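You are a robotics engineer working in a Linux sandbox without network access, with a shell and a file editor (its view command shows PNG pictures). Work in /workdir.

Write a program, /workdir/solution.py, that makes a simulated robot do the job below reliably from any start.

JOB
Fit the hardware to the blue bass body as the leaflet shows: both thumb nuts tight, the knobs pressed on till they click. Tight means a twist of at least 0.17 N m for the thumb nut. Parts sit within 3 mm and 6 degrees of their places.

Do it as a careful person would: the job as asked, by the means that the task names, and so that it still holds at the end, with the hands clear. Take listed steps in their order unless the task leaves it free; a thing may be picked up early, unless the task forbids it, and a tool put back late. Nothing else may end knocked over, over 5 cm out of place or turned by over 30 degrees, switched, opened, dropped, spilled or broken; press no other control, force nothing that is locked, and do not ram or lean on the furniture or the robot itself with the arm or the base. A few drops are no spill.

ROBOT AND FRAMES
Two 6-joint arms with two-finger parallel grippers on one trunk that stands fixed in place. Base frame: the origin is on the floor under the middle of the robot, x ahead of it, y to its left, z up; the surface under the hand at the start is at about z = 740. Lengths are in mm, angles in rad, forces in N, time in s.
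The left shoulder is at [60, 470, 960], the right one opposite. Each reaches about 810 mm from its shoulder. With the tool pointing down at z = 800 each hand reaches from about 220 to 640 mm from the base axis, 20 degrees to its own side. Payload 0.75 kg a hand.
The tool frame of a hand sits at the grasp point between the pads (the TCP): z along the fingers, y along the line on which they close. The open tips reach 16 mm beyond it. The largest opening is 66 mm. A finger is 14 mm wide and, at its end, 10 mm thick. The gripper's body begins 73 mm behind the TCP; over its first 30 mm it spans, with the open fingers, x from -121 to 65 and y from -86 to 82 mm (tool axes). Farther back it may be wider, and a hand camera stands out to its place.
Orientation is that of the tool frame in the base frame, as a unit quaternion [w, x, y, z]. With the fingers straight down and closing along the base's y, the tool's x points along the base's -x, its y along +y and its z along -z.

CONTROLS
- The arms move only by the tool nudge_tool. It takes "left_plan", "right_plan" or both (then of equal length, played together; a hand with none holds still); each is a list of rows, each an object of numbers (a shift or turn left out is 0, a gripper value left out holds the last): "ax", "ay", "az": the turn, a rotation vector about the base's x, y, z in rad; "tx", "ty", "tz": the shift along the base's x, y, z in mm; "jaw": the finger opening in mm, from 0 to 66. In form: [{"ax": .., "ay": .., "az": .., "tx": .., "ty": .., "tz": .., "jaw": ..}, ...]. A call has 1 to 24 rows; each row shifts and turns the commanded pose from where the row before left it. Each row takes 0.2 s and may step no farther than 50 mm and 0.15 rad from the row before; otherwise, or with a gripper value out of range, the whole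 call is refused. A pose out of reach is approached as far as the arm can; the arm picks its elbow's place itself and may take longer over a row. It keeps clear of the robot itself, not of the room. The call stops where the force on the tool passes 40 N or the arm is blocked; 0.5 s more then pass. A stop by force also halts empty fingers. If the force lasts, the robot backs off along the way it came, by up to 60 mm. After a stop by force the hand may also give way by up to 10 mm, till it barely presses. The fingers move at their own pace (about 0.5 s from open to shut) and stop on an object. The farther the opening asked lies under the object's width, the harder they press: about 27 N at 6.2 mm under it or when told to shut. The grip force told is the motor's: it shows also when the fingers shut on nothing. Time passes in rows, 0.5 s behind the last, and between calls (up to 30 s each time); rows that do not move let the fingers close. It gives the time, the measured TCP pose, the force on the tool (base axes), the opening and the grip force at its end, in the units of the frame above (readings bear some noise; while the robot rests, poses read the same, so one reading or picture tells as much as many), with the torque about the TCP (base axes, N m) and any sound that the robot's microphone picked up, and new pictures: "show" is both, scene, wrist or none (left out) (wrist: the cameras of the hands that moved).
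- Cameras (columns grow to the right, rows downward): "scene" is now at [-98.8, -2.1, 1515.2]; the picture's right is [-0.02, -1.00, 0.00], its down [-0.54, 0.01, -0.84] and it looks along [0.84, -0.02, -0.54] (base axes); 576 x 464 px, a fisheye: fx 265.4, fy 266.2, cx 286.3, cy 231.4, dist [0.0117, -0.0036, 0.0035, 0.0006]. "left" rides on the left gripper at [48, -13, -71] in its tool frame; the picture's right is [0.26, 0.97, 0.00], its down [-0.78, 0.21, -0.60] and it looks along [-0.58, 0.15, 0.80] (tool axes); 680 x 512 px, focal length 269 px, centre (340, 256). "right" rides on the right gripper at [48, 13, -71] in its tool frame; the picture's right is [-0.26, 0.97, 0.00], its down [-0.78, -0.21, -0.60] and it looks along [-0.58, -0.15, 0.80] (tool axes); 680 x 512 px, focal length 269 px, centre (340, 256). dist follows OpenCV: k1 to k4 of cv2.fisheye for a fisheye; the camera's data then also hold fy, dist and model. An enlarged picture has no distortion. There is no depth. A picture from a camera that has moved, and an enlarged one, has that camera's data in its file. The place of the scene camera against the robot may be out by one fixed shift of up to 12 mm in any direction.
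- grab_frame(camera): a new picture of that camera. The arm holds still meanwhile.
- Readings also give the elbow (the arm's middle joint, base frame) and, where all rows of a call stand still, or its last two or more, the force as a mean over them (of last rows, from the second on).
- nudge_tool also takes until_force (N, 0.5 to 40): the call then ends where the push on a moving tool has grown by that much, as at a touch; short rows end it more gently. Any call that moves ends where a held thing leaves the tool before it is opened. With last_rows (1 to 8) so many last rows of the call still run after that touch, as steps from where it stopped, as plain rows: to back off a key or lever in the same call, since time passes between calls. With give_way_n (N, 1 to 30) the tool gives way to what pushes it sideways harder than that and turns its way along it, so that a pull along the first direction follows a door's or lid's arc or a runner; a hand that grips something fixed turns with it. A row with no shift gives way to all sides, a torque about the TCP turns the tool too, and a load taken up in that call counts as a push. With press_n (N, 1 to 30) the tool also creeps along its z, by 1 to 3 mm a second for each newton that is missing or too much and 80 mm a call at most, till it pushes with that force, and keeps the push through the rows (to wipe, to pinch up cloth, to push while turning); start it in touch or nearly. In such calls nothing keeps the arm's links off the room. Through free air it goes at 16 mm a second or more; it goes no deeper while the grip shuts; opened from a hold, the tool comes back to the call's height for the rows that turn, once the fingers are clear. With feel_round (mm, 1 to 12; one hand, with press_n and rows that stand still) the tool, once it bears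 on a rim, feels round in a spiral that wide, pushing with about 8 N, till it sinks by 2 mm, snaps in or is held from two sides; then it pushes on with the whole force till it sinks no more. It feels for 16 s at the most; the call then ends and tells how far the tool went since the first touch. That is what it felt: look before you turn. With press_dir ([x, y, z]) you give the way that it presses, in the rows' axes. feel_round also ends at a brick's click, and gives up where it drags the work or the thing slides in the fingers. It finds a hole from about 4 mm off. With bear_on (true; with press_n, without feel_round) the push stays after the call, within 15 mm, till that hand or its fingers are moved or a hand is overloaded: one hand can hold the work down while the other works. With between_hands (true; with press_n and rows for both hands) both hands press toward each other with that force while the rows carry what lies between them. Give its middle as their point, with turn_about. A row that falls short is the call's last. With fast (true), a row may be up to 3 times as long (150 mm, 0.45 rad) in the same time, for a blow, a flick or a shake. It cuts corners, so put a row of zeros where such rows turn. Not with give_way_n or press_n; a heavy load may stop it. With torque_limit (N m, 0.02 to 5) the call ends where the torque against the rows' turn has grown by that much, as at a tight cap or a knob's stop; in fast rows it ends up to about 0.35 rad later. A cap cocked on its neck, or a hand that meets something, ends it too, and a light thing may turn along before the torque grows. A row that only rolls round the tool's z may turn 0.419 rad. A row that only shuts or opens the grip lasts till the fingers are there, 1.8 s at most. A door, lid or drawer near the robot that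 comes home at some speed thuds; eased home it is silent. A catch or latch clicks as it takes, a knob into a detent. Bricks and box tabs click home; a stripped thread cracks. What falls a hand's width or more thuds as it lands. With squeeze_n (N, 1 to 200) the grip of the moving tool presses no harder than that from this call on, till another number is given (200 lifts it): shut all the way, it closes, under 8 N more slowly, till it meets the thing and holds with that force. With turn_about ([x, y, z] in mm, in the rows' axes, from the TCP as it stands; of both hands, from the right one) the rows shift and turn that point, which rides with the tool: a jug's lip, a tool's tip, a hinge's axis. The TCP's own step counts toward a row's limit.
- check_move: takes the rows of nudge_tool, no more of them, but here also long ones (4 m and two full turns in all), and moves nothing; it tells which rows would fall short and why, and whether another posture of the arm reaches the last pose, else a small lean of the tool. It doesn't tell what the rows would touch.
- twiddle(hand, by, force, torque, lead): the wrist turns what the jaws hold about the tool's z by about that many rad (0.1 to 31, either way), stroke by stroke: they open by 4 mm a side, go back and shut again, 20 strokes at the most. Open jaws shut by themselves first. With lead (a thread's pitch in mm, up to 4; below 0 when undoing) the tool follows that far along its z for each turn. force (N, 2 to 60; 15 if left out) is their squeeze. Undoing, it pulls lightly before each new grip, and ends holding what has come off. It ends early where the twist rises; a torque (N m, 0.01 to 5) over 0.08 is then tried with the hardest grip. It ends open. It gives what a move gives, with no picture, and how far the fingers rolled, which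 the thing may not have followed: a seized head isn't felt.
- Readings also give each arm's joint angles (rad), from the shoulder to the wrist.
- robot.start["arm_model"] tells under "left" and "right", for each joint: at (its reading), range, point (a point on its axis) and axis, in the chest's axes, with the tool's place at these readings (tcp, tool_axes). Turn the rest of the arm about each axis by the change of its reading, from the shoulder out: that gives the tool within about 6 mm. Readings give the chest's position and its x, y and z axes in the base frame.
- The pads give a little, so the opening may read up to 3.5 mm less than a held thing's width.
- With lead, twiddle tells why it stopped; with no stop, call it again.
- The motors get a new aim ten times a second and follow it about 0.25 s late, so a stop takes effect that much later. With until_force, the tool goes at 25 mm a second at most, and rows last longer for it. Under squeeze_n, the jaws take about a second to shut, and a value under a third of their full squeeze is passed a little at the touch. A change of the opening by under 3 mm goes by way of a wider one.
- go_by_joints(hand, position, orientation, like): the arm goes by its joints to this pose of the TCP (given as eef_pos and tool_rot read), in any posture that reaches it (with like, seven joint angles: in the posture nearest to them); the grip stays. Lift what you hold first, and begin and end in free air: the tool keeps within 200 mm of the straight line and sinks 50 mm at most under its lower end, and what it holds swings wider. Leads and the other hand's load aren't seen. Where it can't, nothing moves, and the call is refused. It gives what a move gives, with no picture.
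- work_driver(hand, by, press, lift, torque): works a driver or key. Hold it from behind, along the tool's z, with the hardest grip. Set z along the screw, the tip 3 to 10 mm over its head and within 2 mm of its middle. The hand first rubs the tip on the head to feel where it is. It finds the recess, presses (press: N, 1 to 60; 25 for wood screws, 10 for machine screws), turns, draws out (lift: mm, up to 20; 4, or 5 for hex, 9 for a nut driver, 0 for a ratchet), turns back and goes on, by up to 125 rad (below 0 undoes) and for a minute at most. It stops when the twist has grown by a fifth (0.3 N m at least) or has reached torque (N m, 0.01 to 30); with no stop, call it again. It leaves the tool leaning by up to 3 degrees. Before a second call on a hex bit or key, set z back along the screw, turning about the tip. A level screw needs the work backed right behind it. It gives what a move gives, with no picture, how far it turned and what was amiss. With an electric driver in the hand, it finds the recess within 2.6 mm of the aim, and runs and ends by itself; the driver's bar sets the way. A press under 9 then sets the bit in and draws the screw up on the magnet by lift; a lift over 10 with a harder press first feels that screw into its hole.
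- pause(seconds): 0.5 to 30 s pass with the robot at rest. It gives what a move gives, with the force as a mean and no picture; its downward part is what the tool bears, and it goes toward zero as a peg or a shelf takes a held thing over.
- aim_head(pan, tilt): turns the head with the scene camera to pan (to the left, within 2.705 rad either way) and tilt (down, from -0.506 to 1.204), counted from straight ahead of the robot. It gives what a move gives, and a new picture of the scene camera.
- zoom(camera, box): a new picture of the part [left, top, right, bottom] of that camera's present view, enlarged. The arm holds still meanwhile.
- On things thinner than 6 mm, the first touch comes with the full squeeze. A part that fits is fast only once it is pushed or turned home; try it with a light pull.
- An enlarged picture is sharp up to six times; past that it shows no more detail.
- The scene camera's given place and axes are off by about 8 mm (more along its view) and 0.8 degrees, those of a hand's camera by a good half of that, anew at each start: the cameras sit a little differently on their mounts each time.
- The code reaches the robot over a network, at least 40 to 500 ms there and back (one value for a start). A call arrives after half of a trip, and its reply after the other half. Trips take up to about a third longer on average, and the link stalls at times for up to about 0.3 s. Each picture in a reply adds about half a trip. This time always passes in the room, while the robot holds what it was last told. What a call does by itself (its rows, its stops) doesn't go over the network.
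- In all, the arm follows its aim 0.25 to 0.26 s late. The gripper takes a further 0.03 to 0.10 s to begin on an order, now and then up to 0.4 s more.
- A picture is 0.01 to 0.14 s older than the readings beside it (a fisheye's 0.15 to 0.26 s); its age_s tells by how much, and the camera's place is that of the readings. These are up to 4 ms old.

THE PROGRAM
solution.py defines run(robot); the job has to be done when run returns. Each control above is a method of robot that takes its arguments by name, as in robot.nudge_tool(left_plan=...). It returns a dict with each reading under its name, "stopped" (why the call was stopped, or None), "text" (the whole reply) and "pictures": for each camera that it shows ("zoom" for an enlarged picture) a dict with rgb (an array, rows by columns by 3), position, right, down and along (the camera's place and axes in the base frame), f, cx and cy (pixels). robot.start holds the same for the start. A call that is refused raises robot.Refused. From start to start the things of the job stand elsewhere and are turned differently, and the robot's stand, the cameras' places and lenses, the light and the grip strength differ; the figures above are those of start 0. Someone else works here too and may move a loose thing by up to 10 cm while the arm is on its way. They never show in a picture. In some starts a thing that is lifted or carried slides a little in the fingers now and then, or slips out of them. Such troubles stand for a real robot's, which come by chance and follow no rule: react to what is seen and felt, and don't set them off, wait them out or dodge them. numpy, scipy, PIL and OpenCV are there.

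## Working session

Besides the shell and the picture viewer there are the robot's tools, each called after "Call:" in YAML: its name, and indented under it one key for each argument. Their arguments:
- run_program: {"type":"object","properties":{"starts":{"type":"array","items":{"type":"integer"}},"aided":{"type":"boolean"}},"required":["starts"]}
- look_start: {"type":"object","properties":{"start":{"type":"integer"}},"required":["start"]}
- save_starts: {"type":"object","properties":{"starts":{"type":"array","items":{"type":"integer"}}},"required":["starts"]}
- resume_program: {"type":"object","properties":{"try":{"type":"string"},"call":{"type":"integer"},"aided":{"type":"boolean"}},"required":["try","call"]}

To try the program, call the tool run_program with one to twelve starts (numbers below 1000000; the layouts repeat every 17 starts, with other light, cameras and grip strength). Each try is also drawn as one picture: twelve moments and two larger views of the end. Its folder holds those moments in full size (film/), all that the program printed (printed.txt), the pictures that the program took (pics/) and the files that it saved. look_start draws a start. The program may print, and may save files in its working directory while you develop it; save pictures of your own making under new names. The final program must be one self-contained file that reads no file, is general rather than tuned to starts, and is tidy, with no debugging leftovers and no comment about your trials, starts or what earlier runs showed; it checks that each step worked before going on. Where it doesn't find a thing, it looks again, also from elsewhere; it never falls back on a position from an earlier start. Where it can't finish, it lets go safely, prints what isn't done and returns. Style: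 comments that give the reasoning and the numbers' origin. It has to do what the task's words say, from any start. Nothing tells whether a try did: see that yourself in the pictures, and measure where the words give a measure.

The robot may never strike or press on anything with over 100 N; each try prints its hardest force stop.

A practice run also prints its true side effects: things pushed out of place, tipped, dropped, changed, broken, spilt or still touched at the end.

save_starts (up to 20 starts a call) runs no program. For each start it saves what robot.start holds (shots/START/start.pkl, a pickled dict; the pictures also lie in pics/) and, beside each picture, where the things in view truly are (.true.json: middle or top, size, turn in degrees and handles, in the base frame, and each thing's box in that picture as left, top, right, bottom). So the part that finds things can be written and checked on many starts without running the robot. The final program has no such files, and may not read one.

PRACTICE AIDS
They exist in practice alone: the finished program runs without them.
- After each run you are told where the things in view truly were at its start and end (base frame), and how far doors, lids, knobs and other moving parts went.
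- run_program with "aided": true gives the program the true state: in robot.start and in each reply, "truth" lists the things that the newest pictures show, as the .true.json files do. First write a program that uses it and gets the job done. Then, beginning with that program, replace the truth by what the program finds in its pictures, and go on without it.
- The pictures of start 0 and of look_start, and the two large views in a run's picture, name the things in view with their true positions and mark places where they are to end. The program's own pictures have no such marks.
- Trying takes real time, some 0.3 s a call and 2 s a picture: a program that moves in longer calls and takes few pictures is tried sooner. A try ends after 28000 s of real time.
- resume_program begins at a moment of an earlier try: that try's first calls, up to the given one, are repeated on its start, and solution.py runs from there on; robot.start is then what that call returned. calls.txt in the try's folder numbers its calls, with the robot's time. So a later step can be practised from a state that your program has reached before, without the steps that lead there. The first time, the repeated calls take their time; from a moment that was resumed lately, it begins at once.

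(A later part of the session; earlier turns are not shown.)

Call:
run_program:
  starts: [2,14]

```text
start 2: the program ran to its end; ended at 171 s after 101 calls; force stops 0; side effects: bridge is still touched; picture: runs/013_start2/film.png
truly, at the start (base frame, mm): pickup middle [326.0, 152.0, 752.0], turned -92.0 degrees; pickup middle [378.0, 249.0, 752.0], turned -119.0 degrees; bridge middle [338.0, -421.0, 747.0], turned -90.0 degrees; saddle middle [569.0, 302.0, 747.0], turned -166.0 degrees; saddle middle [437.0, 352.0, 747.0], turned -89.0 degrees; saddle middle [254.0, 183.0, 747.0], turned 112.0 degrees; saddle middle [522.0, 266.0, 747.0], turned 180.0 degrees; block battery middle [291.0, -494.0, 748.0], turned -175.0 degrees; control plate middle [605.0, -547.0, 756.0], turned 169.0 degrees; thumb rest middle [492.0, 200.0, 747.0], turned 84.0 degrees; thumb nut middle [564.0, -615.0, 747.0], turned -108.0 degrees; thumb nut middle [525.0, -464.0, 747.0], turned -76.0 degrees; dome knob middle [607.0, -446.0, 749.0], turned 9.0 degrees; dome knob middle [413.0, -505.0, 749.0], turned -74.0 degrees; dome knob middle [503.0, -394.0, 749.0], turned 33.0 degrees; bass body middle [439.0, -120.0, 767.0], turned -90.0 degrees
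truly, at the end (base frame, mm): pickup middle [326.0, 152.0, 752.0], turned -92.0 degrees; pickup middle [378.0, 249.0, 752.0], turned -119.0 degrees; bridge middle [437.0, -288.0, 821.0], turned -91.0 degrees; saddle middle [569.0, 302.0, 747.0], turned -166.0 degrees; saddle middle [437.0, 352.0, 747.0], turned -89.0 degrees; saddle middle [254.0, 183.0, 747.0], turned 112.0 degrees; saddle middle [522.0, 266.0, 747.0], turned 180.0 degrees; block battery middle [291.0, -494.0, 748.0], turned -175.0 degrees; control plate middle [605.0, -547.0, 756.0], turned 169.0 degrees; thumb rest middle [492.0, 200.0, 747.0], turned 84.0 degrees; thumb nut middle [564.0, -615.0, 747.0], turned -108.0 degrees; thumb nut middle [525.0, -464.0, 747.0], turned -76.0 degrees; dome knob middle [413.0, -505.0, 749.0], turned -74.0 degrees; dome knob middle [503.0, -394.0, 749.0], turned 33.0 degrees; bass body middle [439.0, -120.0, 767.0], turned -90.0 degrees; diffuser block middle [290.0, 416.0, 792.0], turned -91.0 degrees

start 14: the program ran to its end; ended at 267 s after 149 calls; force stops 0; side effects: bridge is still touched; picture: runs/013_start14/film.png
truly, at the start (base frame, mm): pickup middle [397.0, 221.0, 752.0], turned -55.0 degrees; pickup middle [389.0, 114.0, 752.0], turned 116.0 degrees; bridge middle [388.0, -504.0, 747.0], turned 93.0 degrees; saddle middle [560.0, 121.0, 747.0], turned 71.0 degrees; saddle middle [299.0, 58.0, 747.0], turned 67.0 degrees; saddle middle [583.0, 61.0, 747.0], turned 148.0 degrees; saddle middle [305.0, 205.0, 747.0], turned -157.0 degrees; block battery middle [667.0, -653.0, 748.0], turned -42.0 degrees; control plate middle [546.0, -615.0, 756.0], turned -97.0 degrees; thumb rest middle [499.0, 102.0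, 747.0], turned 113.0 degrees; thumb nut middle [421.0, -626.0, 747.0], turned -125.0 degrees; dome knob middle [582.0, -501.0, 749.0], turned 11.0 degrees; dome knob middle [608.0, -540.0, 749.0], turned 11.0 degrees; dome knob middle [477.0, -609.0, 749.0], turned 88.0 degrees; diffuser block middle [340.0, 316.0, 792.0], turned -91.0 degrees; diffuser block middle [412.0, 320.0, 792.0], turned -92.0 degrees
truly, at the end (base frame, mm): pickup middle [397.0, 221.0, 752.0], turned -55.0 degrees; pickup middle [389.0, 114.0, 752.0], turned 116.0 degrees; bridge middle [487.0, -390.0, 819.0], turned -90.0 degrees; saddle middle [299.0, 58.0, 747.0], turned 67.0 degrees; saddle middle [305.0, 205.0, 747.0], turned -157.0 degrees; block battery middle [667.0, -653.0, 748.0], turned -42.0 degrees; control plate middle [546.0, -615.0, 756.0], turned -97.0 degrees; thumb rest middle [499.0, 102.0, 747.0], turned 113.0 degrees; dome knob middle [477.0, -609.0, 749.0], turned 88.0 degrees; bass body middle [489.0, -220.0, 767.0], turned -90.0 degrees; diffuser block middle [340.0, 316.0, 792.0], turned -91.0 degrees; diffuser block middle [340.0, 399.0, 767.0], turned -88.0 degrees; diffuser block middle [412.0, 320.0, 792.0], turned -92.0 degrees; diffuser block middle [412.0, 396.0, 767.0], turned -91.0 degrees; diffuser block middle [484.0, 319.0, 792.0], turned -89.0 degrees; diffuser block middle [484.0, 397.0, 767.0], turned -89.0 degrees
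```

```bash
cd /workdir && wc -l src/* dev/*.py && cat runs/013_start2/notes.txt
```

```text
    90 src/10_geometry.py
   290 src/20_edges.py
   131 src/30_things.py
   166 src/40_arm.py
    65 src/50_calibration.py
   182 src/55_bench.py
   106 src/60_rig.py
   133 src/70_plan.py
   208 src/80_job.py
   103 src/85_fit.py
    84 dev/ba_body.py
   100 dev/ba_finger.py
    68 dev/devwrap.py
    40 dev/errfit.py
    52 dev/explore.py
    33 dev/kin0.py
    77 dev/lib.py
    48 dev/pfit.py
   996 dev/sol.py
     5 dev/t0.py
    11 dev/t1.py
    11 dev/t10.py
    16 dev/t11.py
     9 dev/t12.py
     6 dev/t13.py
    10 dev/t14.py
    23 dev/t15.py
    21 dev/t16.py
    10 dev/t17.py
    25 dev/t18.py
     6 dev/t2.py
    15 dev/t3.py
    26 dev/t4.py
    16 dev/t5.py
    29 dev/t6.py
    22 dev/t7.py
    14 dev/t8.py
     9 dev/t9.py
    32 dev/t_cal.py
    27 dev/util.py
    45 dev/x1.py
    15 dev/x2.py
    32 dev/x3.py
    46 dev/x4.py
    17 dev/x5.py
    71 dev/xlib.py
  3541 total
[32] body [ 425. -210.  782.    0.    0.    0.] 0.6
[34] finger 0.85 [ 6.78  3.04 -8.21  0.06  0.55 -0.29]
[36] finger 0.91 [-0.01  0.05 -0.33 -0.17  0.67  0.2 ]
[38] body 116 199.14 1.0 304 [11.13 -1.62  2.99  2.4   1.5  -1.54]
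[41] body 115 265.24 0.99 360 [ 9.68 -2.37  9.   -1.   -1.31 -0.83]
[44] body 114 208.82 1.0 301 [-1.8   0.16 -0.85  0.41  0.35  0.3 ]
[47] body 113 208.43 1.0 278 [-0.4  -0.68 -0.16 -0.02  0.36  0.17]
[49] body 112 202.55 1.0 312 [ 0.11 -0.02 -0.03  0.03  0.13  0.01]
[51] body 111 203.99 1.0 266 [-0.38 -0.13 -0.1   0.29 -0.04  0.02]
[54] body 110 205.83 1.0 281 [ 0.19 -0.37 -0.09  0.13  0.15  0.02]
[55] offsets [ 0.88  0.01 -0.1  -2.08 -0.95 -0.41] [-1.42  0.87 10.79 -0.02 -0.01  0.17] [ 439.33 -215.48  783.39]
[57] finger 0.84 [ 1.85 -0.85  4.39  0.15  0.49  0.62]
[59] finger 0.83 [ 0.32 -0.08 -0.77 -0.13  0.26 -0.16]
[61] body 81 346.23 0.99 358 [16.2   1.39 12.78 -2.96 -0.43  3.33]
[64] body 80 431.83 1.0 362 [-19.84 -11.67  14.39  -1.44   1.93  -2.41]
[66] body 79 358.42 1.0 362 [-0.3   0.63 -0.22 -0.16  0.1  -0.1 ]
[68] body 78 365.14 1.0 362 [ 0.04  0.43 -0.1   0.13 -0.21 -0.14]
[70] body 77 371.84 1.0 362 [ 0.    0.51 -0.3  -0.02 -0.02 -0.03]
[73] body 76 446.29 1.0 336 [-1.08 -0.53  0.82 -0.26  0.22 -0.12]
[75] offsets [-0.28 -0.03  0.02  0.68 -1.03 -5.16] [-0.29  4.03 -1.67 -0.02  0.45 -0.25] [ 439.97 -215.4   782.75]
[75] CHECKPOINT surveyed
[77] inspect bridge right [ 341.   -423.    740.75] [0.78 0.46] 288 [ 341.74 -418.6   740.61   -0.28   -0.62   -0.05]
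[77] direct bridge 0.0
[79] hover_bridge 0.82 249 [ 0.49  0.55  0.01  0.09  0.39 -0.05]
[81] grip at [ 0.06  0.21 -0.67  0.1  -0.09  0.35]
[82] width 55.6 23.5
[85] landmarks 1.0 62 [ 0.08  0.33 -0.3  -0.04  0.03 -0.18] sd [0.59 0.21 0.36 0.22 0.2  0.18]
[86] held_bridge 0.79 197 [ 0.87  0.17  0.15  0.42 -0.47  0.1 ]
[86] CHECKPOINT offered
[87] True [ 0.18 -0.44 13.53  0.05  0.18 -0.2 ]
[88] z 12.0 [ 1.54  0.56 12.87  0.07 -0.42  0.16] [2.8, 0.6, 0.2]
[89] z 10.5 [ 1.02  0.2  11.21 -0.08 -0.23  0.13] [-2.7, -1.6, 0.0]
[90] z 9.0 [ 0.91  0.19 11.03 -0.09 -0.21  0.13] [-3.6, -2.4, 4.3]
[91] z 7.5 [ 1.    0.19 11.03 -0.08 -0.22  0.13] [-3.9, -1.6, 7.1]
[92] z 6.0 [ 1.    0.19 11.03 -0.08 -0.22  0.13] [-4.3, -1.7, 9.2]
[93] z 4.5 [ 1.15  0.23 10.85 -0.08 -0.26  0.17] [-5.9, -3.3, 13.0]
[94] z 3.0 [ 1.83  0.45 10.7  -0.03 -0.4   0.17] [-6.6, -4.1, 16.8]
[95] z 1.5 [ 2.36  0.7  10.7   0.05 -0.54  0.17] [-5.3, -3.7, 17.2]
[96] z 0.0 [ 2.2   0.61 10.6   0.04 -0.52  0.17] [-9.1, -4.1, 19.8]
[97] z -1.5 [ 3.12  0.73  9.52  0.05 -0.73  0.41] [-8.3, -4.2, 22.6]
[98] z -3.0 [ 4.65  1.55  8.6   0.23 -1.13  0.32] [-3.4, -1.2, 20.6]
[99] held_bridge 0.79 196 [-1.01 -0.15  2.18 -0.43  0.67 -0.51]
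[101] held_bridge 0.78 192 [-0.22 -0.03 -0.01 -0.05 -0.08  0.02]
[101] CHECKPOINT tested
[101] real 192 s
```

```bash
cd /workdir && cat src/10_geometry* src/20_edges* src/30_things*
```

```text
import cv2
import numpy as np
from scipy import ndimage


# ---------------------------------------------------------------------------
# Rigid motions. A pose is a 4x4 matrix, a twist is (shift, rotation vector).
# ---------------------------------------------------------------------------

def rotation(vector):
    return cv2.Rodrigues(np.asarray(vector, float))[0]


def rotation_vector(matrix):
    return cv2.Rodrigues(np.ascontiguousarray(matrix, float))[0].ravel()


def pose(position=(0, 0, 0), axes=np.eye(3)):
    T = np.eye(4)
    T[:3, :3] = axes
    T[:3, 3] = position
    return T


def flat_pose(x=0.0, y=0.0, z=0.0, yaw=0.0):
    return pose((x, y, z), rotation((0, 0, yaw)))


def from_twist(twist):
    return pose(twist[:3], rotation(twist[3:]))


def to_twist(T):
    return np.r_[T[:3, 3], rotation_vector(T[:3, :3])]


def inverse(T):
    return pose(-T[:3, :3].T @ T[:3, 3], T[:3, :3].T)


def apply(T, points):
    return np.asarray(points, float) @ T[:3, :3].T + T[:3, 3]


def raised(T, height):
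    return flat_pose(z=height) @ T


def adjoint(T):
    """Takes a small twist from the frame of T to the frame that T is given in."""
    R = T[:3, :3]
    return np.block([[R, np.cross(T[:3, 3], R.T).T], [np.zeros((3, 3)), R]])


def yaw_of(T):
    return np.arctan2(T[1, 0], T[0, 0])


def tilt_of(T):
    """Angle in degrees between the z axis of T and the vertical."""
    return np.degrees(np.arccos(np.clip(T[2, 2], -1, 1)))


def wrap(angle, period=2 * np.pi):
    return (angle + period / 2) % period - period / 2


def unit(v):
    return v / (np.linalg.norm(v, axis=-1, keepdims=True) + 1e-12)


def spread(mm, degrees):
    """Covariance of a twist from standard deviations of its shift and its turn."""
    return np.diag(np.r_[np.broadcast_to(mm, 3), np.radians(np.broadcast_to(degrees, 3))] ** 2.0)


def quaternion_axes(quaternion):
    w, *v = unit(np.asarray(quaternion, float))
    return rotation(unit(np.array(v)) * 2 * np.arctan2(np.linalg.norm(v), w))


def tool_axes(yaw, tilt=0.0):
    """Fingers down, the hand's camera behind them as seen along `yaw`; a positive tilt
    swings the fingertips ahead about the closing line, which stays level."""
    return rotation((0, 0, yaw)) @ rotation((0, -tilt, 0)) @ np.diag([-1.0, 1, -1])


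def corners(xs, ys, zs):
    return np.array([(x, y, z) for x in xs for y in ys for z in zs], float)


# ---------------------------------------------------------------------------
# Pictures, and fitting the edges of a known shape to them
# ---------------------------------------------------------------------------

# Signed edge detectors: weights on the steps of log red, green and blue from the
# outside of an outline to its inside. ANY takes a step of whatever colour.
ANY = (0.0, 0.0, 0.0)
DARKER = (-0.58, -0.58, -0.58)
LIGHTER = (0.58, 0.58, 0.58)
WARMER = (0.7, 0.0, -0.7)


def picture_pose(picture):
    axes = np.stack([picture["right"], picture["down"], picture["along"]], 1)
    u, _, vt = np.linalg.svd(axes)
    return pose(picture["position"], u @ vt)


class View:
    """An undistorted picture, the pose of its camera and the pixels that are not hidden."""

    def __init__(self, picture, camera):
        self.rgb = np.ascontiguousarray(picture["rgb"])
        self.f = float(picture["f"])
        self.centre = np.array([picture["cx"], picture["cy"]], float)
        self.camera = camera
        self.smooth = cv2.GaussianBlur(self.rgb.astype(np.float32), (0, 0), 0.7)
        self.open = np.zeros(self.rgb.shape[:2], np.uint8)
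        self.open[2:-2, 2:-2] = 1

    def project(self, points):
        """Pixel coordinates (whole numbers at the pixels' middles) and depths."""
        local = apply(inverse(self.camera), points)
        depth = local[..., 2]
        return self.centre - 0.5 + self.f * local[..., :2] / np.maximum(depth, 1)[..., None], depth

    def on_level(self, pixels, z):
        """Where the rays through these pixels meet the level z."""
        plane = (np.asarray(pixels, float) - self.centre + 0.5) / self.f
        rays = np.concatenate([plane, np.ones_like(plane[..., :1])], -1) @ self.camera[:3, :3].T
        eye = self.camera[:3, 3]
        return eye + rays * ((z - eye[2]) / np.minimum(rays[..., 2], -1e-3))[..., None]

    def cover(self, image, points, margin=0):
        """Clears in `image` what the convex hull of the points covers."""
        pixels, depth = self.project(points)
        if (depth > 1).sum() >= 3:
            hull = cv2.convexHull(np.clip(pixels[depth > 1], -2e4, 2e4).round().astype(np.int32))
            cv2.fillConvexPoly(image, hull, 0)
            if margin >= 1:
                cv2.polylines(image, [hull], True, 0, int(2 * margin))

    def hide(self, points, margin=0):
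        self.cover(self.open, points, margin)

    def shows(self, points):
        pixels, depth = self.project(points)
        return (depth > 1) & (sample(self.open, pixels, cv2.INTER_NEAREST) > 0)


def sample(image, pixels, how=cv2.INTER_LINEAR):
    """Values of the image at pixels of any array shape; zero outside."""
    flat = np.clip(pixels, -1e4, 1e4).astype(np.float32).reshape(-1, 2)
    if not len(flat):
        return np.zeros(pixels.shape[:-1] + image.shape[2:], image.dtype)
    grid = np.pad(flat, ((0, -len(flat) % 256), (0, 0))).reshape(-1, 256, 2)
    values = cv2.remap(image, grid, None, how).reshape((-1,) + image.shape[2:])
    return values[:len(flat)].reshape(pixels.shape[:-1] + image.shape[2:])


def segment(a, b, inward, detector=ANY, step=1.5):
    """Edge samples along a straight line: rows of point, direction, inward, detector."""
    a, b = np.array(a, float), np.array(b, float)
    count = max(2, round(np.linalg.norm(b - a) / step))
    points = a + (np.arange(count)[:, None] + 0.5) / count * (b - a)
    return np.c_[points, np.tile(np.r_[unit(b - a), inward, detector], (count, 1))]


def rectangle(x, y, z, length, width, detector=ANY, step=1.5):
    """Edge samples round a level rectangle, its very corners left out."""
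    a, b, rows = length / 2, width / 2, []
    for s in (-1, 1):
        rows.append(segment((x + s * a, y - b + 0.5, z), (x + s * a, y + b - 0.5, z), (-s, 0, 0), detector, step))
        rows.append(segment((x - a + 0.5, y + s * b, z), (x + a - 0.5, y + s * b, z), (0, -s, 0), detector, step))
    return np.vstack(rows)


def ring(x, y, z, radius, count=24):
    angle = np.arange(count) * 2 * np.pi / count
    return np.c_[x + radius * np.cos(angle), y + radius * np.sin(angle), np.full(count, float(z))]


def circle(x, y, z, radius, detector=ANY, count=16):
    points = ring(x, y, z, radius, count)
    inward = unit([x, y, z] - points)
    return np.c_[points, np.cross(inward, (0, 0, 1)), inward, np.tile(detector, (count, 1))]


def moved(T, rows):
    """Edge samples taken from the frame of T to the frame that T is given in."""
    R = T[:3, :3].T
    return np.c_[apply(T, rows[:, :3]), rows[:, 3:6] @ R, rows[:, 6:9] @ R, rows[:, 9:]]


def turned(profile, x=0.0, y=0.0, count=48):
    """Vertices of a convex solid of revolution from (radius, z) pairs."""
    return np.vstack([ring(x, y, z, radius, count) for radius, z in profile])


def block(xs, ys, zs, rounding=0.0):
    """Vertices of a box whose edges are rounded."""
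    if not rounding:
        return corners(xs, ys, zs)
    inner = corners(*[(low + rounding, high - rounding) for low, high in (xs, ys, zs)])
    ball = unit(corners((0, 0.4, 1), (0, 0.4, 1), (0, 0.4, 1))[1:])
    return np.vstack([c + rounding * ball * np.sign(c - inner.mean(0)) for c in inner])


class Shape:
    """Convex pieces, which give the outline from any side, and marks on faces that look up.
    Screens are pieces that only hide; what lies under the floor is sunk out of sight."""

    def __init__(self, pieces=(), marks=(), step=1.5, screens=(), floor=-np.inf):
        self.pieces = list(pieces)
        self.marks = np.vstack(marks) if len(marks) else np.zeros((0, 12))
        self.step = step
        self.screens = list(screens)
        self.floor = floor
        self.points = np.vstack(self.pieces + [self.marks[:, :3]])

    def edges(self, view, T):
        """The edge samples that the view can show with the shape at T."""
        eye = apply(inverse(T), view.camera[:3, 3])
        pixels = [view.project(apply(T, piece))[0].astype(np.float32) for piece in self.pieces + self.screens]
        orders = [cv2.convexHull(p, returnPoints=False).ravel() for p in pixels]
        hulls = [p[order] for p, order in zip(pixels, orders)]
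        rows = [self.marks[self.marks[:, 2] < eye[2]] if self.pieces else self.marks]
        for k, piece in enumerate(self.pieces + self.screens):
            # Only a piece that stands above a mark can hide it.
            marks = rows[0]
            covered = within(hulls[k], view.project(apply(T, marks[:, :3]))[0], 2)
            rows[0] = marks[~(covered & (marks[:, 2] < piece[:, 2].max() - 1))]
        for k, piece in enumerate(self.pieces):
            outline = self.outline(piece[orders[k]], piece.mean(0), eye)
            for other in hulls[:k] + hulls[k + 1:]:
                outline = outline[~within(other, view.project(apply(T, outline[:, :3]))[0], 2)]
            rows.append(outline)
        rows = np.vstack(rows)
        return rows[view.shows(apply(T, rows[:, :3])) & (rows[:, 2] > self.floor)]

    def outline(self, loop, middle, eye):
        sides = np.roll(loop, -1, 0) - loop
        sight = unit(loop - eye)
        lengths = np.linalg.norm(np.cross(sides, sight), axis=1) + 1e-9
        ends = np.cumsum(lengths)
        along = np.arange(self.step / 2, ends[-1], self.step)
        k = np.searchsorted(ends, along)
        points = loop[k] + sides[k] * (1 - (ends[k] - along) / lengths[k])[:, None]
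        inward = unit(np.cross(sides[k], sight[k]))
        inward *= np.sign(((middle - points) * inward).sum(1))[:, None]
        return np.c_[points, unit(sides[k]), inward, np.zeros_like(points)]


def within(hull, pixels, margin):
    """Which pixels lie in a convex polygon or within the margin of it."""
    sides = unit(np.roll(hull, -1, 0) - hull)
    outward = np.c_[sides[:, 1], -sides[:, 0]]
    outward *= np.sign(((hull - hull.mean(0)) * outward).sum())
    return (pixels @ outward.T - (hull * outward).sum(1) < margin).all(1)


class Profiles:
    """Colour profiles across the expected edges, and how each edge moves with the pose."""

    def __init__(self, views, shape, T, cov, most=70):
        parts = [self.lay_out(view, shape.edges(view, T), T) for view in views]
        self.rows, self.pixels, self.normals, self.J = (np.concatenate(column) for column in zip(*parts))
        self.view_of = np.concatenate([np.full(len(part[0]), k) for k, part in enumerate(parts)])
        self.count = len(self.rows)
        if not self.count:
            return
        self.sigma = np.sqrt(np.einsum("ij,jk,ik->i", self.J, cov, self.J))
        self.reach = int(np.clip(3.2 * np.percentile(self.sigma, 90) + 4, 6, most))
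        offsets = np.arange(-self.reach, self.reach + 1.0)
        colours, shown = [], []
        for view, (_, pixels, normals, _) in zip(views, parts):
            line = pixels[:, None] + offsets[:, None] * normals[:, None]
            aside = 1.2 * normals[:, None, ::-1] * (1, -1)
            colours.append(sum(sample(view.smooth, line + k * aside) for k in (-1, 0, 1)) / 3)
            shown.append(sample(view.open, line, cv2.INTER_NEAREST))
        self.colours = np.concatenate(colours)
        # Steps of the logarithm count alike in light and shade; the 12 grey levels
        # keep the grain of the darkest parts from counting as edges.
        steps = np.gradient(np.log(self.colours + 12), axis=1)
        detector = self.rows[:, 9:]
        signed = np.einsum("isc,ic->is", steps, detector)
        strength = np.where(detector.any(1)[:, None], np.maximum(signed, 0), np.linalg.norm(steps, axis=2))
        self.strength = strength * ndimage.minimum_filter1d(np.concatenate(shown), 3, axis=1)

    @staticmethod
    def lay_out(view, rows, T):
        points = rows[:, :3]

        def shift(direction):
            return (view.project(apply(T, points + 0.01 * direction))[0] - pixels) / 0.01

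        pixels = view.project(apply(T, points))[0]
        normals = unit(shift(rows[:, 3:6]))[:, ::-1] * (1, -1)
        normals *= np.where((shift(rows[:, 6:9]) * normals).sum(1) < 0, -1, 1)[:, None]
        by_shift = np.stack([(shift(axis) * normals).sum(1) for axis in np.eye(3)], 1)
        return rows, pixels, normals, np.c_[by_shift, np.cross(points, by_shift)]

    def search(self, cov, rng):
        """The twist within the covariance that lays most samples on edges: a swarm of
        guesses, thinned and drawn tighter as the edges are sharpened."""
        response = (self.strength / (self.strength + 0.08)).astype(np.float32)
        root = np.linalg.cholesky(cov)
        pick = np.arange(0, self.count, max(1, self.count // 160))
        response, moves = response[pick], (self.J[pick] @ root).astype(np.float32)
        swarm = 1.3 * rng.standard_normal((3000, 6)).astype(np.float32)
        scale = 0.3
        while True:
            blur = scale * np.median(self.sigma)
            widened = ndimage.maximum_filter1d(response, 2 * int(blur / 2) + 1, axis=1)
            widened = np.pad(ndimage.gaussian_filter1d(widened, max(0.5, blur / 2), axis=1), ((0, 0), (1, 1)))
            index = np.clip(np.rint(swarm @ moves.T) + self.reach + 1, 0, 2 * self.reach + 2).astype(np.intp)
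            score = widened[np.arange(len(pick)), index].mean(1) - 0.002 * (swarm ** 2).sum(1)
            swarm = swarm[np.argsort(-score)[:50]]
            if blur < 0.6:
                return root @ swarm[0]
            swarm = np.repeat(swarm, 24, 0) + scale * rng.standard_normal((1200, 6)).astype(np.float32)
            scale *= 0.65

    def nearest_edges(self, window):
        """Offset in pixels to the best edge near each sample, and whether there is one."""
        offsets = np.arange(-self.reach, self.reach + 1.0)
        strength, rows = self.strength, np.arange(self.count)
        peaks = strength * (strength >= ndimage.maximum_filter1d(strength, 3, axis=1))
        worth = peaks / (peaks + 0.15) * np.exp(-0.5 * (offsets / window) ** 2)
        k = worth[:, 3:-3].argmax(1) + 3
        # The logarithm draws an edge toward its dark side, so its place is taken from the
        # plain colours: it lies where they have gone half of their way.
        local = self.colours[rows[:, None], k[:, None] + np.arange(-3, 4)]
        steps = np.diff(local, axis=1)
        way = unit(local[:, 5] - local[:, 1])
        weight = np.maximum(np.einsum("isc,ic->is", steps, way), 0) ** 2 + 1e-9
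        found = offsets[k] + weight @ (np.arange(6) - 2.5) / weight.sum(1)
        return found, peaks[rows, k] > 0.035


class Fit:
    """Pose of a shape that best explains the edges in some views, given a guess and its
    covariance (a twist in the shape's frame). `support` is the share of the visible edge
    samples that found an edge; `information` and `pull` are the normal equations."""

    PIXEL_NOISE = 0.8  # generous, as the errors along one edge are not independent

    def __init__(self, views, shape, guess, cov):
        self.T, self.cov, self.support, self.count = guess, cov, 0.0, 0
        rng = np.random.default_rng(0)
        for share in (1.0, 0.06):
            profiles = Profiles(views, shape, self.T, share * cov)
            if profiles.count < 12:
                return
            if np.median(profiles.sigma) > 1.0:
                self.T = self.T @ from_twist(profiles.search(share * cov, rng))
        prior = np.linalg.inv(cov)
        for window in (2.5, 1.8, 1.4, 1.2):
            profiles = Profiles(views, shape, self.T, 0 * cov)
            if profiles.count < 12:
                return
            offsets, found = profiles.nearest_edges(window)
            J, step = profiles.J, np.zeros(6)
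            astray = to_twist(inverse(guess) @ self.T)
            for _ in range(4):
                misfit = offsets - J @ step
                weight = found / (1 + (misfit / (0.5 * window)) ** 2) ** 2 / self.PIXEL_NOISE ** 2
                self.information = (J.T * weight) @ J
                step = np.linalg.solve(self.information + prior, J.T @ (weight * offsets) - prior @ astray)
            self.T = self.T @ from_twist(step)
        misfit = offsets - J @ step
        self.pull = J.T @ (weight * misfit)
        self.cov = np.linalg.inv(self.information + prior)
        self.profiles, self.misfit = profiles, misfit
        self.matched = found & (abs(misfit) < 1.3)
        self.support, self.count = self.matched.mean(), int(self.matched.sum())
        astray += step
        self.surprise = np.sqrt(astray @ prior @ astray)


# ---------------------------------------------------------------------------
# What the hand, the body and the parts look like (mm, measured in enlarged pictures)
# ---------------------------------------------------------------------------

TIP = 16.0  # the fingertips reach this far beyond the TCP


def finger_edges(width):
    """The three straight edges that outline each fingertip in the hand's own camera."""
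    lines = [((-0.4, -0.1, TIP), (7.0, -0.1, TIP), (0, 1, -1)),
             ((8.14, 2.22, TIP - 1), (11.24, 8.58, TIP - 16), (0, -1, 0)),
             ((-1.78, 0.0, TIP - 1), (-17.58, 4.45, TIP - 45), (0, 1, 0))]
    rows = np.vstack([segment(a, b, inward, DARKER, step) for (a, b, inward), step in zip(lines, (0.7, 1.0, 2.5))])
    rows[:, 1] += width / 2
    return Shape(marks=[rows, rows * np.r_[np.tile((1, -1, 1), 3), 1, 1, 1]])


def finger_pieces(width):
    """Convex pieces that cover the fingers as the hand's camera sees them."""
    tip = [(-1.6, -0.2, TIP), (8.4, -0.2, TIP), (8.2, 2, TIP), (-1.6, 2, TIP)]
    blade = tip + [(13.5, 2.4, -10), (13.5, 13, -10), (-11, 13, -10), (-29, 7.4, -60), (-29, 34, -60), (13, 7.4, -60)]
    knuckle = [(13, 3, -10), (13.5, 13, -10), (23, 6, -45), (23, 31, -44), (23, 8, -58), (22, 40, -53),
               (-29, 8, -58), (-29, 34, -58)]
    return [(np.array(piece, float) + (0, width / 2, 0)) * (1, side, 1) for piece in (blade, knuckle) for side in (1, -1)]


def lattice(xs, ys, zs, step=11.0):
    """Points that cover the faces of a box."""
    points = corners(*[np.linspace(a, b, int(np.ceil((b - a) / step)) + 1) for a, b in (xs, ys, zs)])
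    return points[((points == points.min(0)) | (points == points.max(0))).any(1)]


# The hand in the tool's frame: the fingers' rail, the two cameras, the arm of the big one, the wrist.
HAND = np.vstack([lattice((-33, 33), (-86, 86), (-102, -73)), lattice((38, 66), (-27, 27), (-92, -62)),
                  lattice((-121, -58), (-28, 28), (-145, -90)), lattice((-70, -20), (-14, 14), (-130, -98)),
                  lattice((-32, 28), (-30, 30), (-200, -98), 20)])
PAD = np.array([3.5, 0, TIP])  # the middle of the fingertips, which are 10 mm wide there


def finger_points(width):
    """Points over both fingers, which widen from the tip to the knuckle."""
    tip, knuckle = corners((-1.5, 3.5, 8.5), (0, 5, 10), [TIP]), corners((-29, -4, 22), (7, 20, 34), [-60])
    finger = np.vstack([tip + (knuckle - tip) * share for share in (0, 0.07, 0.15, 0.25, 0.4, 0.6, 0.8, 1)])
    return np.vstack([(finger + (0, width / 2, 0)) * (1, side, 1) for side in (1, -1)])


# The body's frame: the origin is on its face, amid the pocket of the rear pickup; x points
# across the strings to the controls, y toward the neck. Pockets: x, y, size in x, size in y.
POCKETS = {"rear": (0, 0, 90.5, 39.6), "front": (0, 90, 90.5, 39.6),
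           "controls": (100, 8, 25.55, 95.4), "battery": (100, -69.6, 27.85, 50.85)}
BODY_HEIGHT = 42.0


def pocket_edges(names):
    return Shape(marks=[rectangle(x, y, 0, a, b, WARMER, 2.5) for x, y, a, b in map(POCKETS.get, names)])


BODY_OUTLINE = np.array([
    (0, -140), (50, -140), (100, -131), (135, -105), (155, -70), (162, -30), (158, 5), (140, 50), (118, 92),
    (111, 122), (118, 165), (127, 208), (122, 240), (108, 252), (94, 240), (82, 206), (65, 194), (48, 202),
    (36, 214), (30, 230), (-32, 237), (-55, 234), (-73, 244), (-83, 268), (-86, 305), (-94, 327), (-106, 332),
    (-120, 320), (-131, 280), (-131, 222), (-114, 165), (-107, 130), (-114, 92), (-140, 42), (-156, 5),
    (-160, -25), (-152, -65), (-128, -103), (-90, -127), (-50, -137)]) @ np.eye(2, 3)
NECK_POCKET = (0, 192, 64, 80)
PEGS = [(-55, -76), (55, -76), (-82, 27), (-82, 63)]  # studs and pins, up to 12.4 high



class Kind:
    """A sort of part. Its frame has the origin in its underside and x along its length.

    box: from x, to x, from y, to y, height. turns: how many turns about z leave it as it
    looks (0 for a round part). colour: brass, dark or light. The fingers close along the
    axis `across` round the point `hold`, whose z is the height of their tips. It meets
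    the rim or the pins of its seat `entry` above it, and the hand takes it `depth` further."""

    def __init__(self, name, shape, box, turns, colour, across, hold, entry, depth):
        self.name, self.shape, self.turns, self.colour = name, shape, turns, colour
        self.low, self.high = np.array([box[0], box[2], 0.0]), np.array([box[1], box[3], box[4]], float)
        self.middle, self.size = (self.low + self.high) / 2, self.high - self.low
        self.points = lattice(*zip(self.low, self.high))
        self.across, self.hold, self.width = across, np.array(hold, float), self.size[across]
        self.entry, self.depth = entry, depth


BRIDGE = Kind("bridge", Shape(
    [block((-68, 68), (-31.6, 24.4), (0, 4), 0.5), block((-39, 39), (-31.6, -27.6), (3, 15), 0.7)],
    [circle(x, 0, 4, 3.8, count=28) for x in (-55, 55)]
    + [segment((-38, y, 7), (38, y, 7), (0, 1, 0), step=4) for y in (-14.5, -11.7, 11.7, 14.5)]),
    (-68, 68, -31.6, 24.4, 15), 1, "light", 1, (0, -3.6, 1.2), 10.7, 10.7)
NUT = Kind("thumb nut", Shape([turned([(12, 4.4), (12, 14), (11, 15)])], [circle(0, 0, 15, 3.3, DARKER)], 1.0),
           (-12, 12, -12, 12, 15), 0, "brass", 1, (0, 0, 5.5), 6.7, 2.0)
SADDLE = Kind("saddle", Shape([block((-11, 11), (-7.5, 7.5), (0, 15), 1)],
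                              [segment((-9, y, 15), (9, y, 15), (0, -y, 0), DARKER, 1) for y in (-1, 1)], 1.0),
              (-11, 11, -7.5, 7.5, 15), 2, "brass", 0, (0, 0, 5.5), 3.0, 3.0)
PICKUP = Kind("pickup", Shape([block((-44.5, 44.5), (-19, 19), (0, 25), 3)],
                              [circle(x, y, 25, 3.67, LIGHTER, 12) for x in (-28.5, -9.5, 9.5, 28.5) for y in (-8, 8)], 2.0),
              (-44.5, 44.5, -19, 19, 25), 2, "dark", 1, (0, 0, 14.0), 12.3, 12.3)
REST = Kind("thumb rest", Shape([block((-30, 30), (-8, 8), (0, 15), 0.4)], [circle(x, 0, 15, 3, DARKER) for x in (-18, 18)]),
            (-30, 30, -8, 8, 15), 2, "light", 1, (0, 0, 4.0), 12.4, 12.4)
BATTERY = Kind("battery", Shape([block((-24.2, 21.2), (-13, 13), (0, 17), 1.5)],
                                [segment((9, -11, 17), (9, 11, 17), (1, 0, 0), LIGHTER, 1)]),
               (-24.2, 24.2, -13, 13, 17), 1, "light", 1, (-1.5, 0, 10.0), 19.2, 8.0)
PLATE = Kind("control plate", Shape(
    [np.vstack([turned([(19.8, 13.5), (19.8, 16)], x) for x in (-35, 95)])]
    + [turned([(3, 18.5), (3, 30.2), (2.2, 31)], x, count=16) for x in (-35, 0, 35)]),
    (-55, 115, -19.8, 19.8, 31), 1, "light", 1, (17, 0, 9.5), 13.5, 7.5)
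KNOB = Kind("knob", Shape([turned([(9.85, 0), (9.85, 15), (8.45, 17.3), (5.5, 18.5), (0, 19)])], step=0.8),
            (-9.85, 9.85, -9.85, 9.85, 19), 0, "dark", 1, (0, 0, 4.5), 12.0, 12.0)


class Seat:
    """Where a part belongs, in the frame of the part it sits on (`base`) or of the body.
    `part` is the pose, in the body's frame, at which the part was found once it was fitted."""

    def __init__(self, kind, x, y, z, degrees=0.0, base=None):
        self.kind, self.base, self.part = kind, base, None
        self.place = flat_pose(x, y, z, np.radians(degrees))

    def pose(self):
        return self.place if self.base is None else self.base.part @ self.place


def leaflet():
    """The seats in the order of the leaflet's steps 2 to 9."""
    bridge, plate = Seat(BRIDGE, 0, -76, 0), Seat(PLATE, 100, 8, -13.5, -90)
    return [bridge, Seat(NUT, -55, -76, 4), Seat(NUT, 55, -76, 4),
            *[Seat(SADDLE, x, 0, 4, 90, bridge) for x in (-28.5, -9.5, 9.5, 28.5)],
            Seat(PICKUP, 0, 0, -12.3), Seat(PICKUP, 0, 90, -12.3), Seat(REST, -82, 45, 0, 90),
            Seat(BATTERY, 100, -69.6, -19.2, -90), plate, *[Seat(KNOB, x, 0, 19, 0, plate) for x in (-35, 0, 35)]]
```

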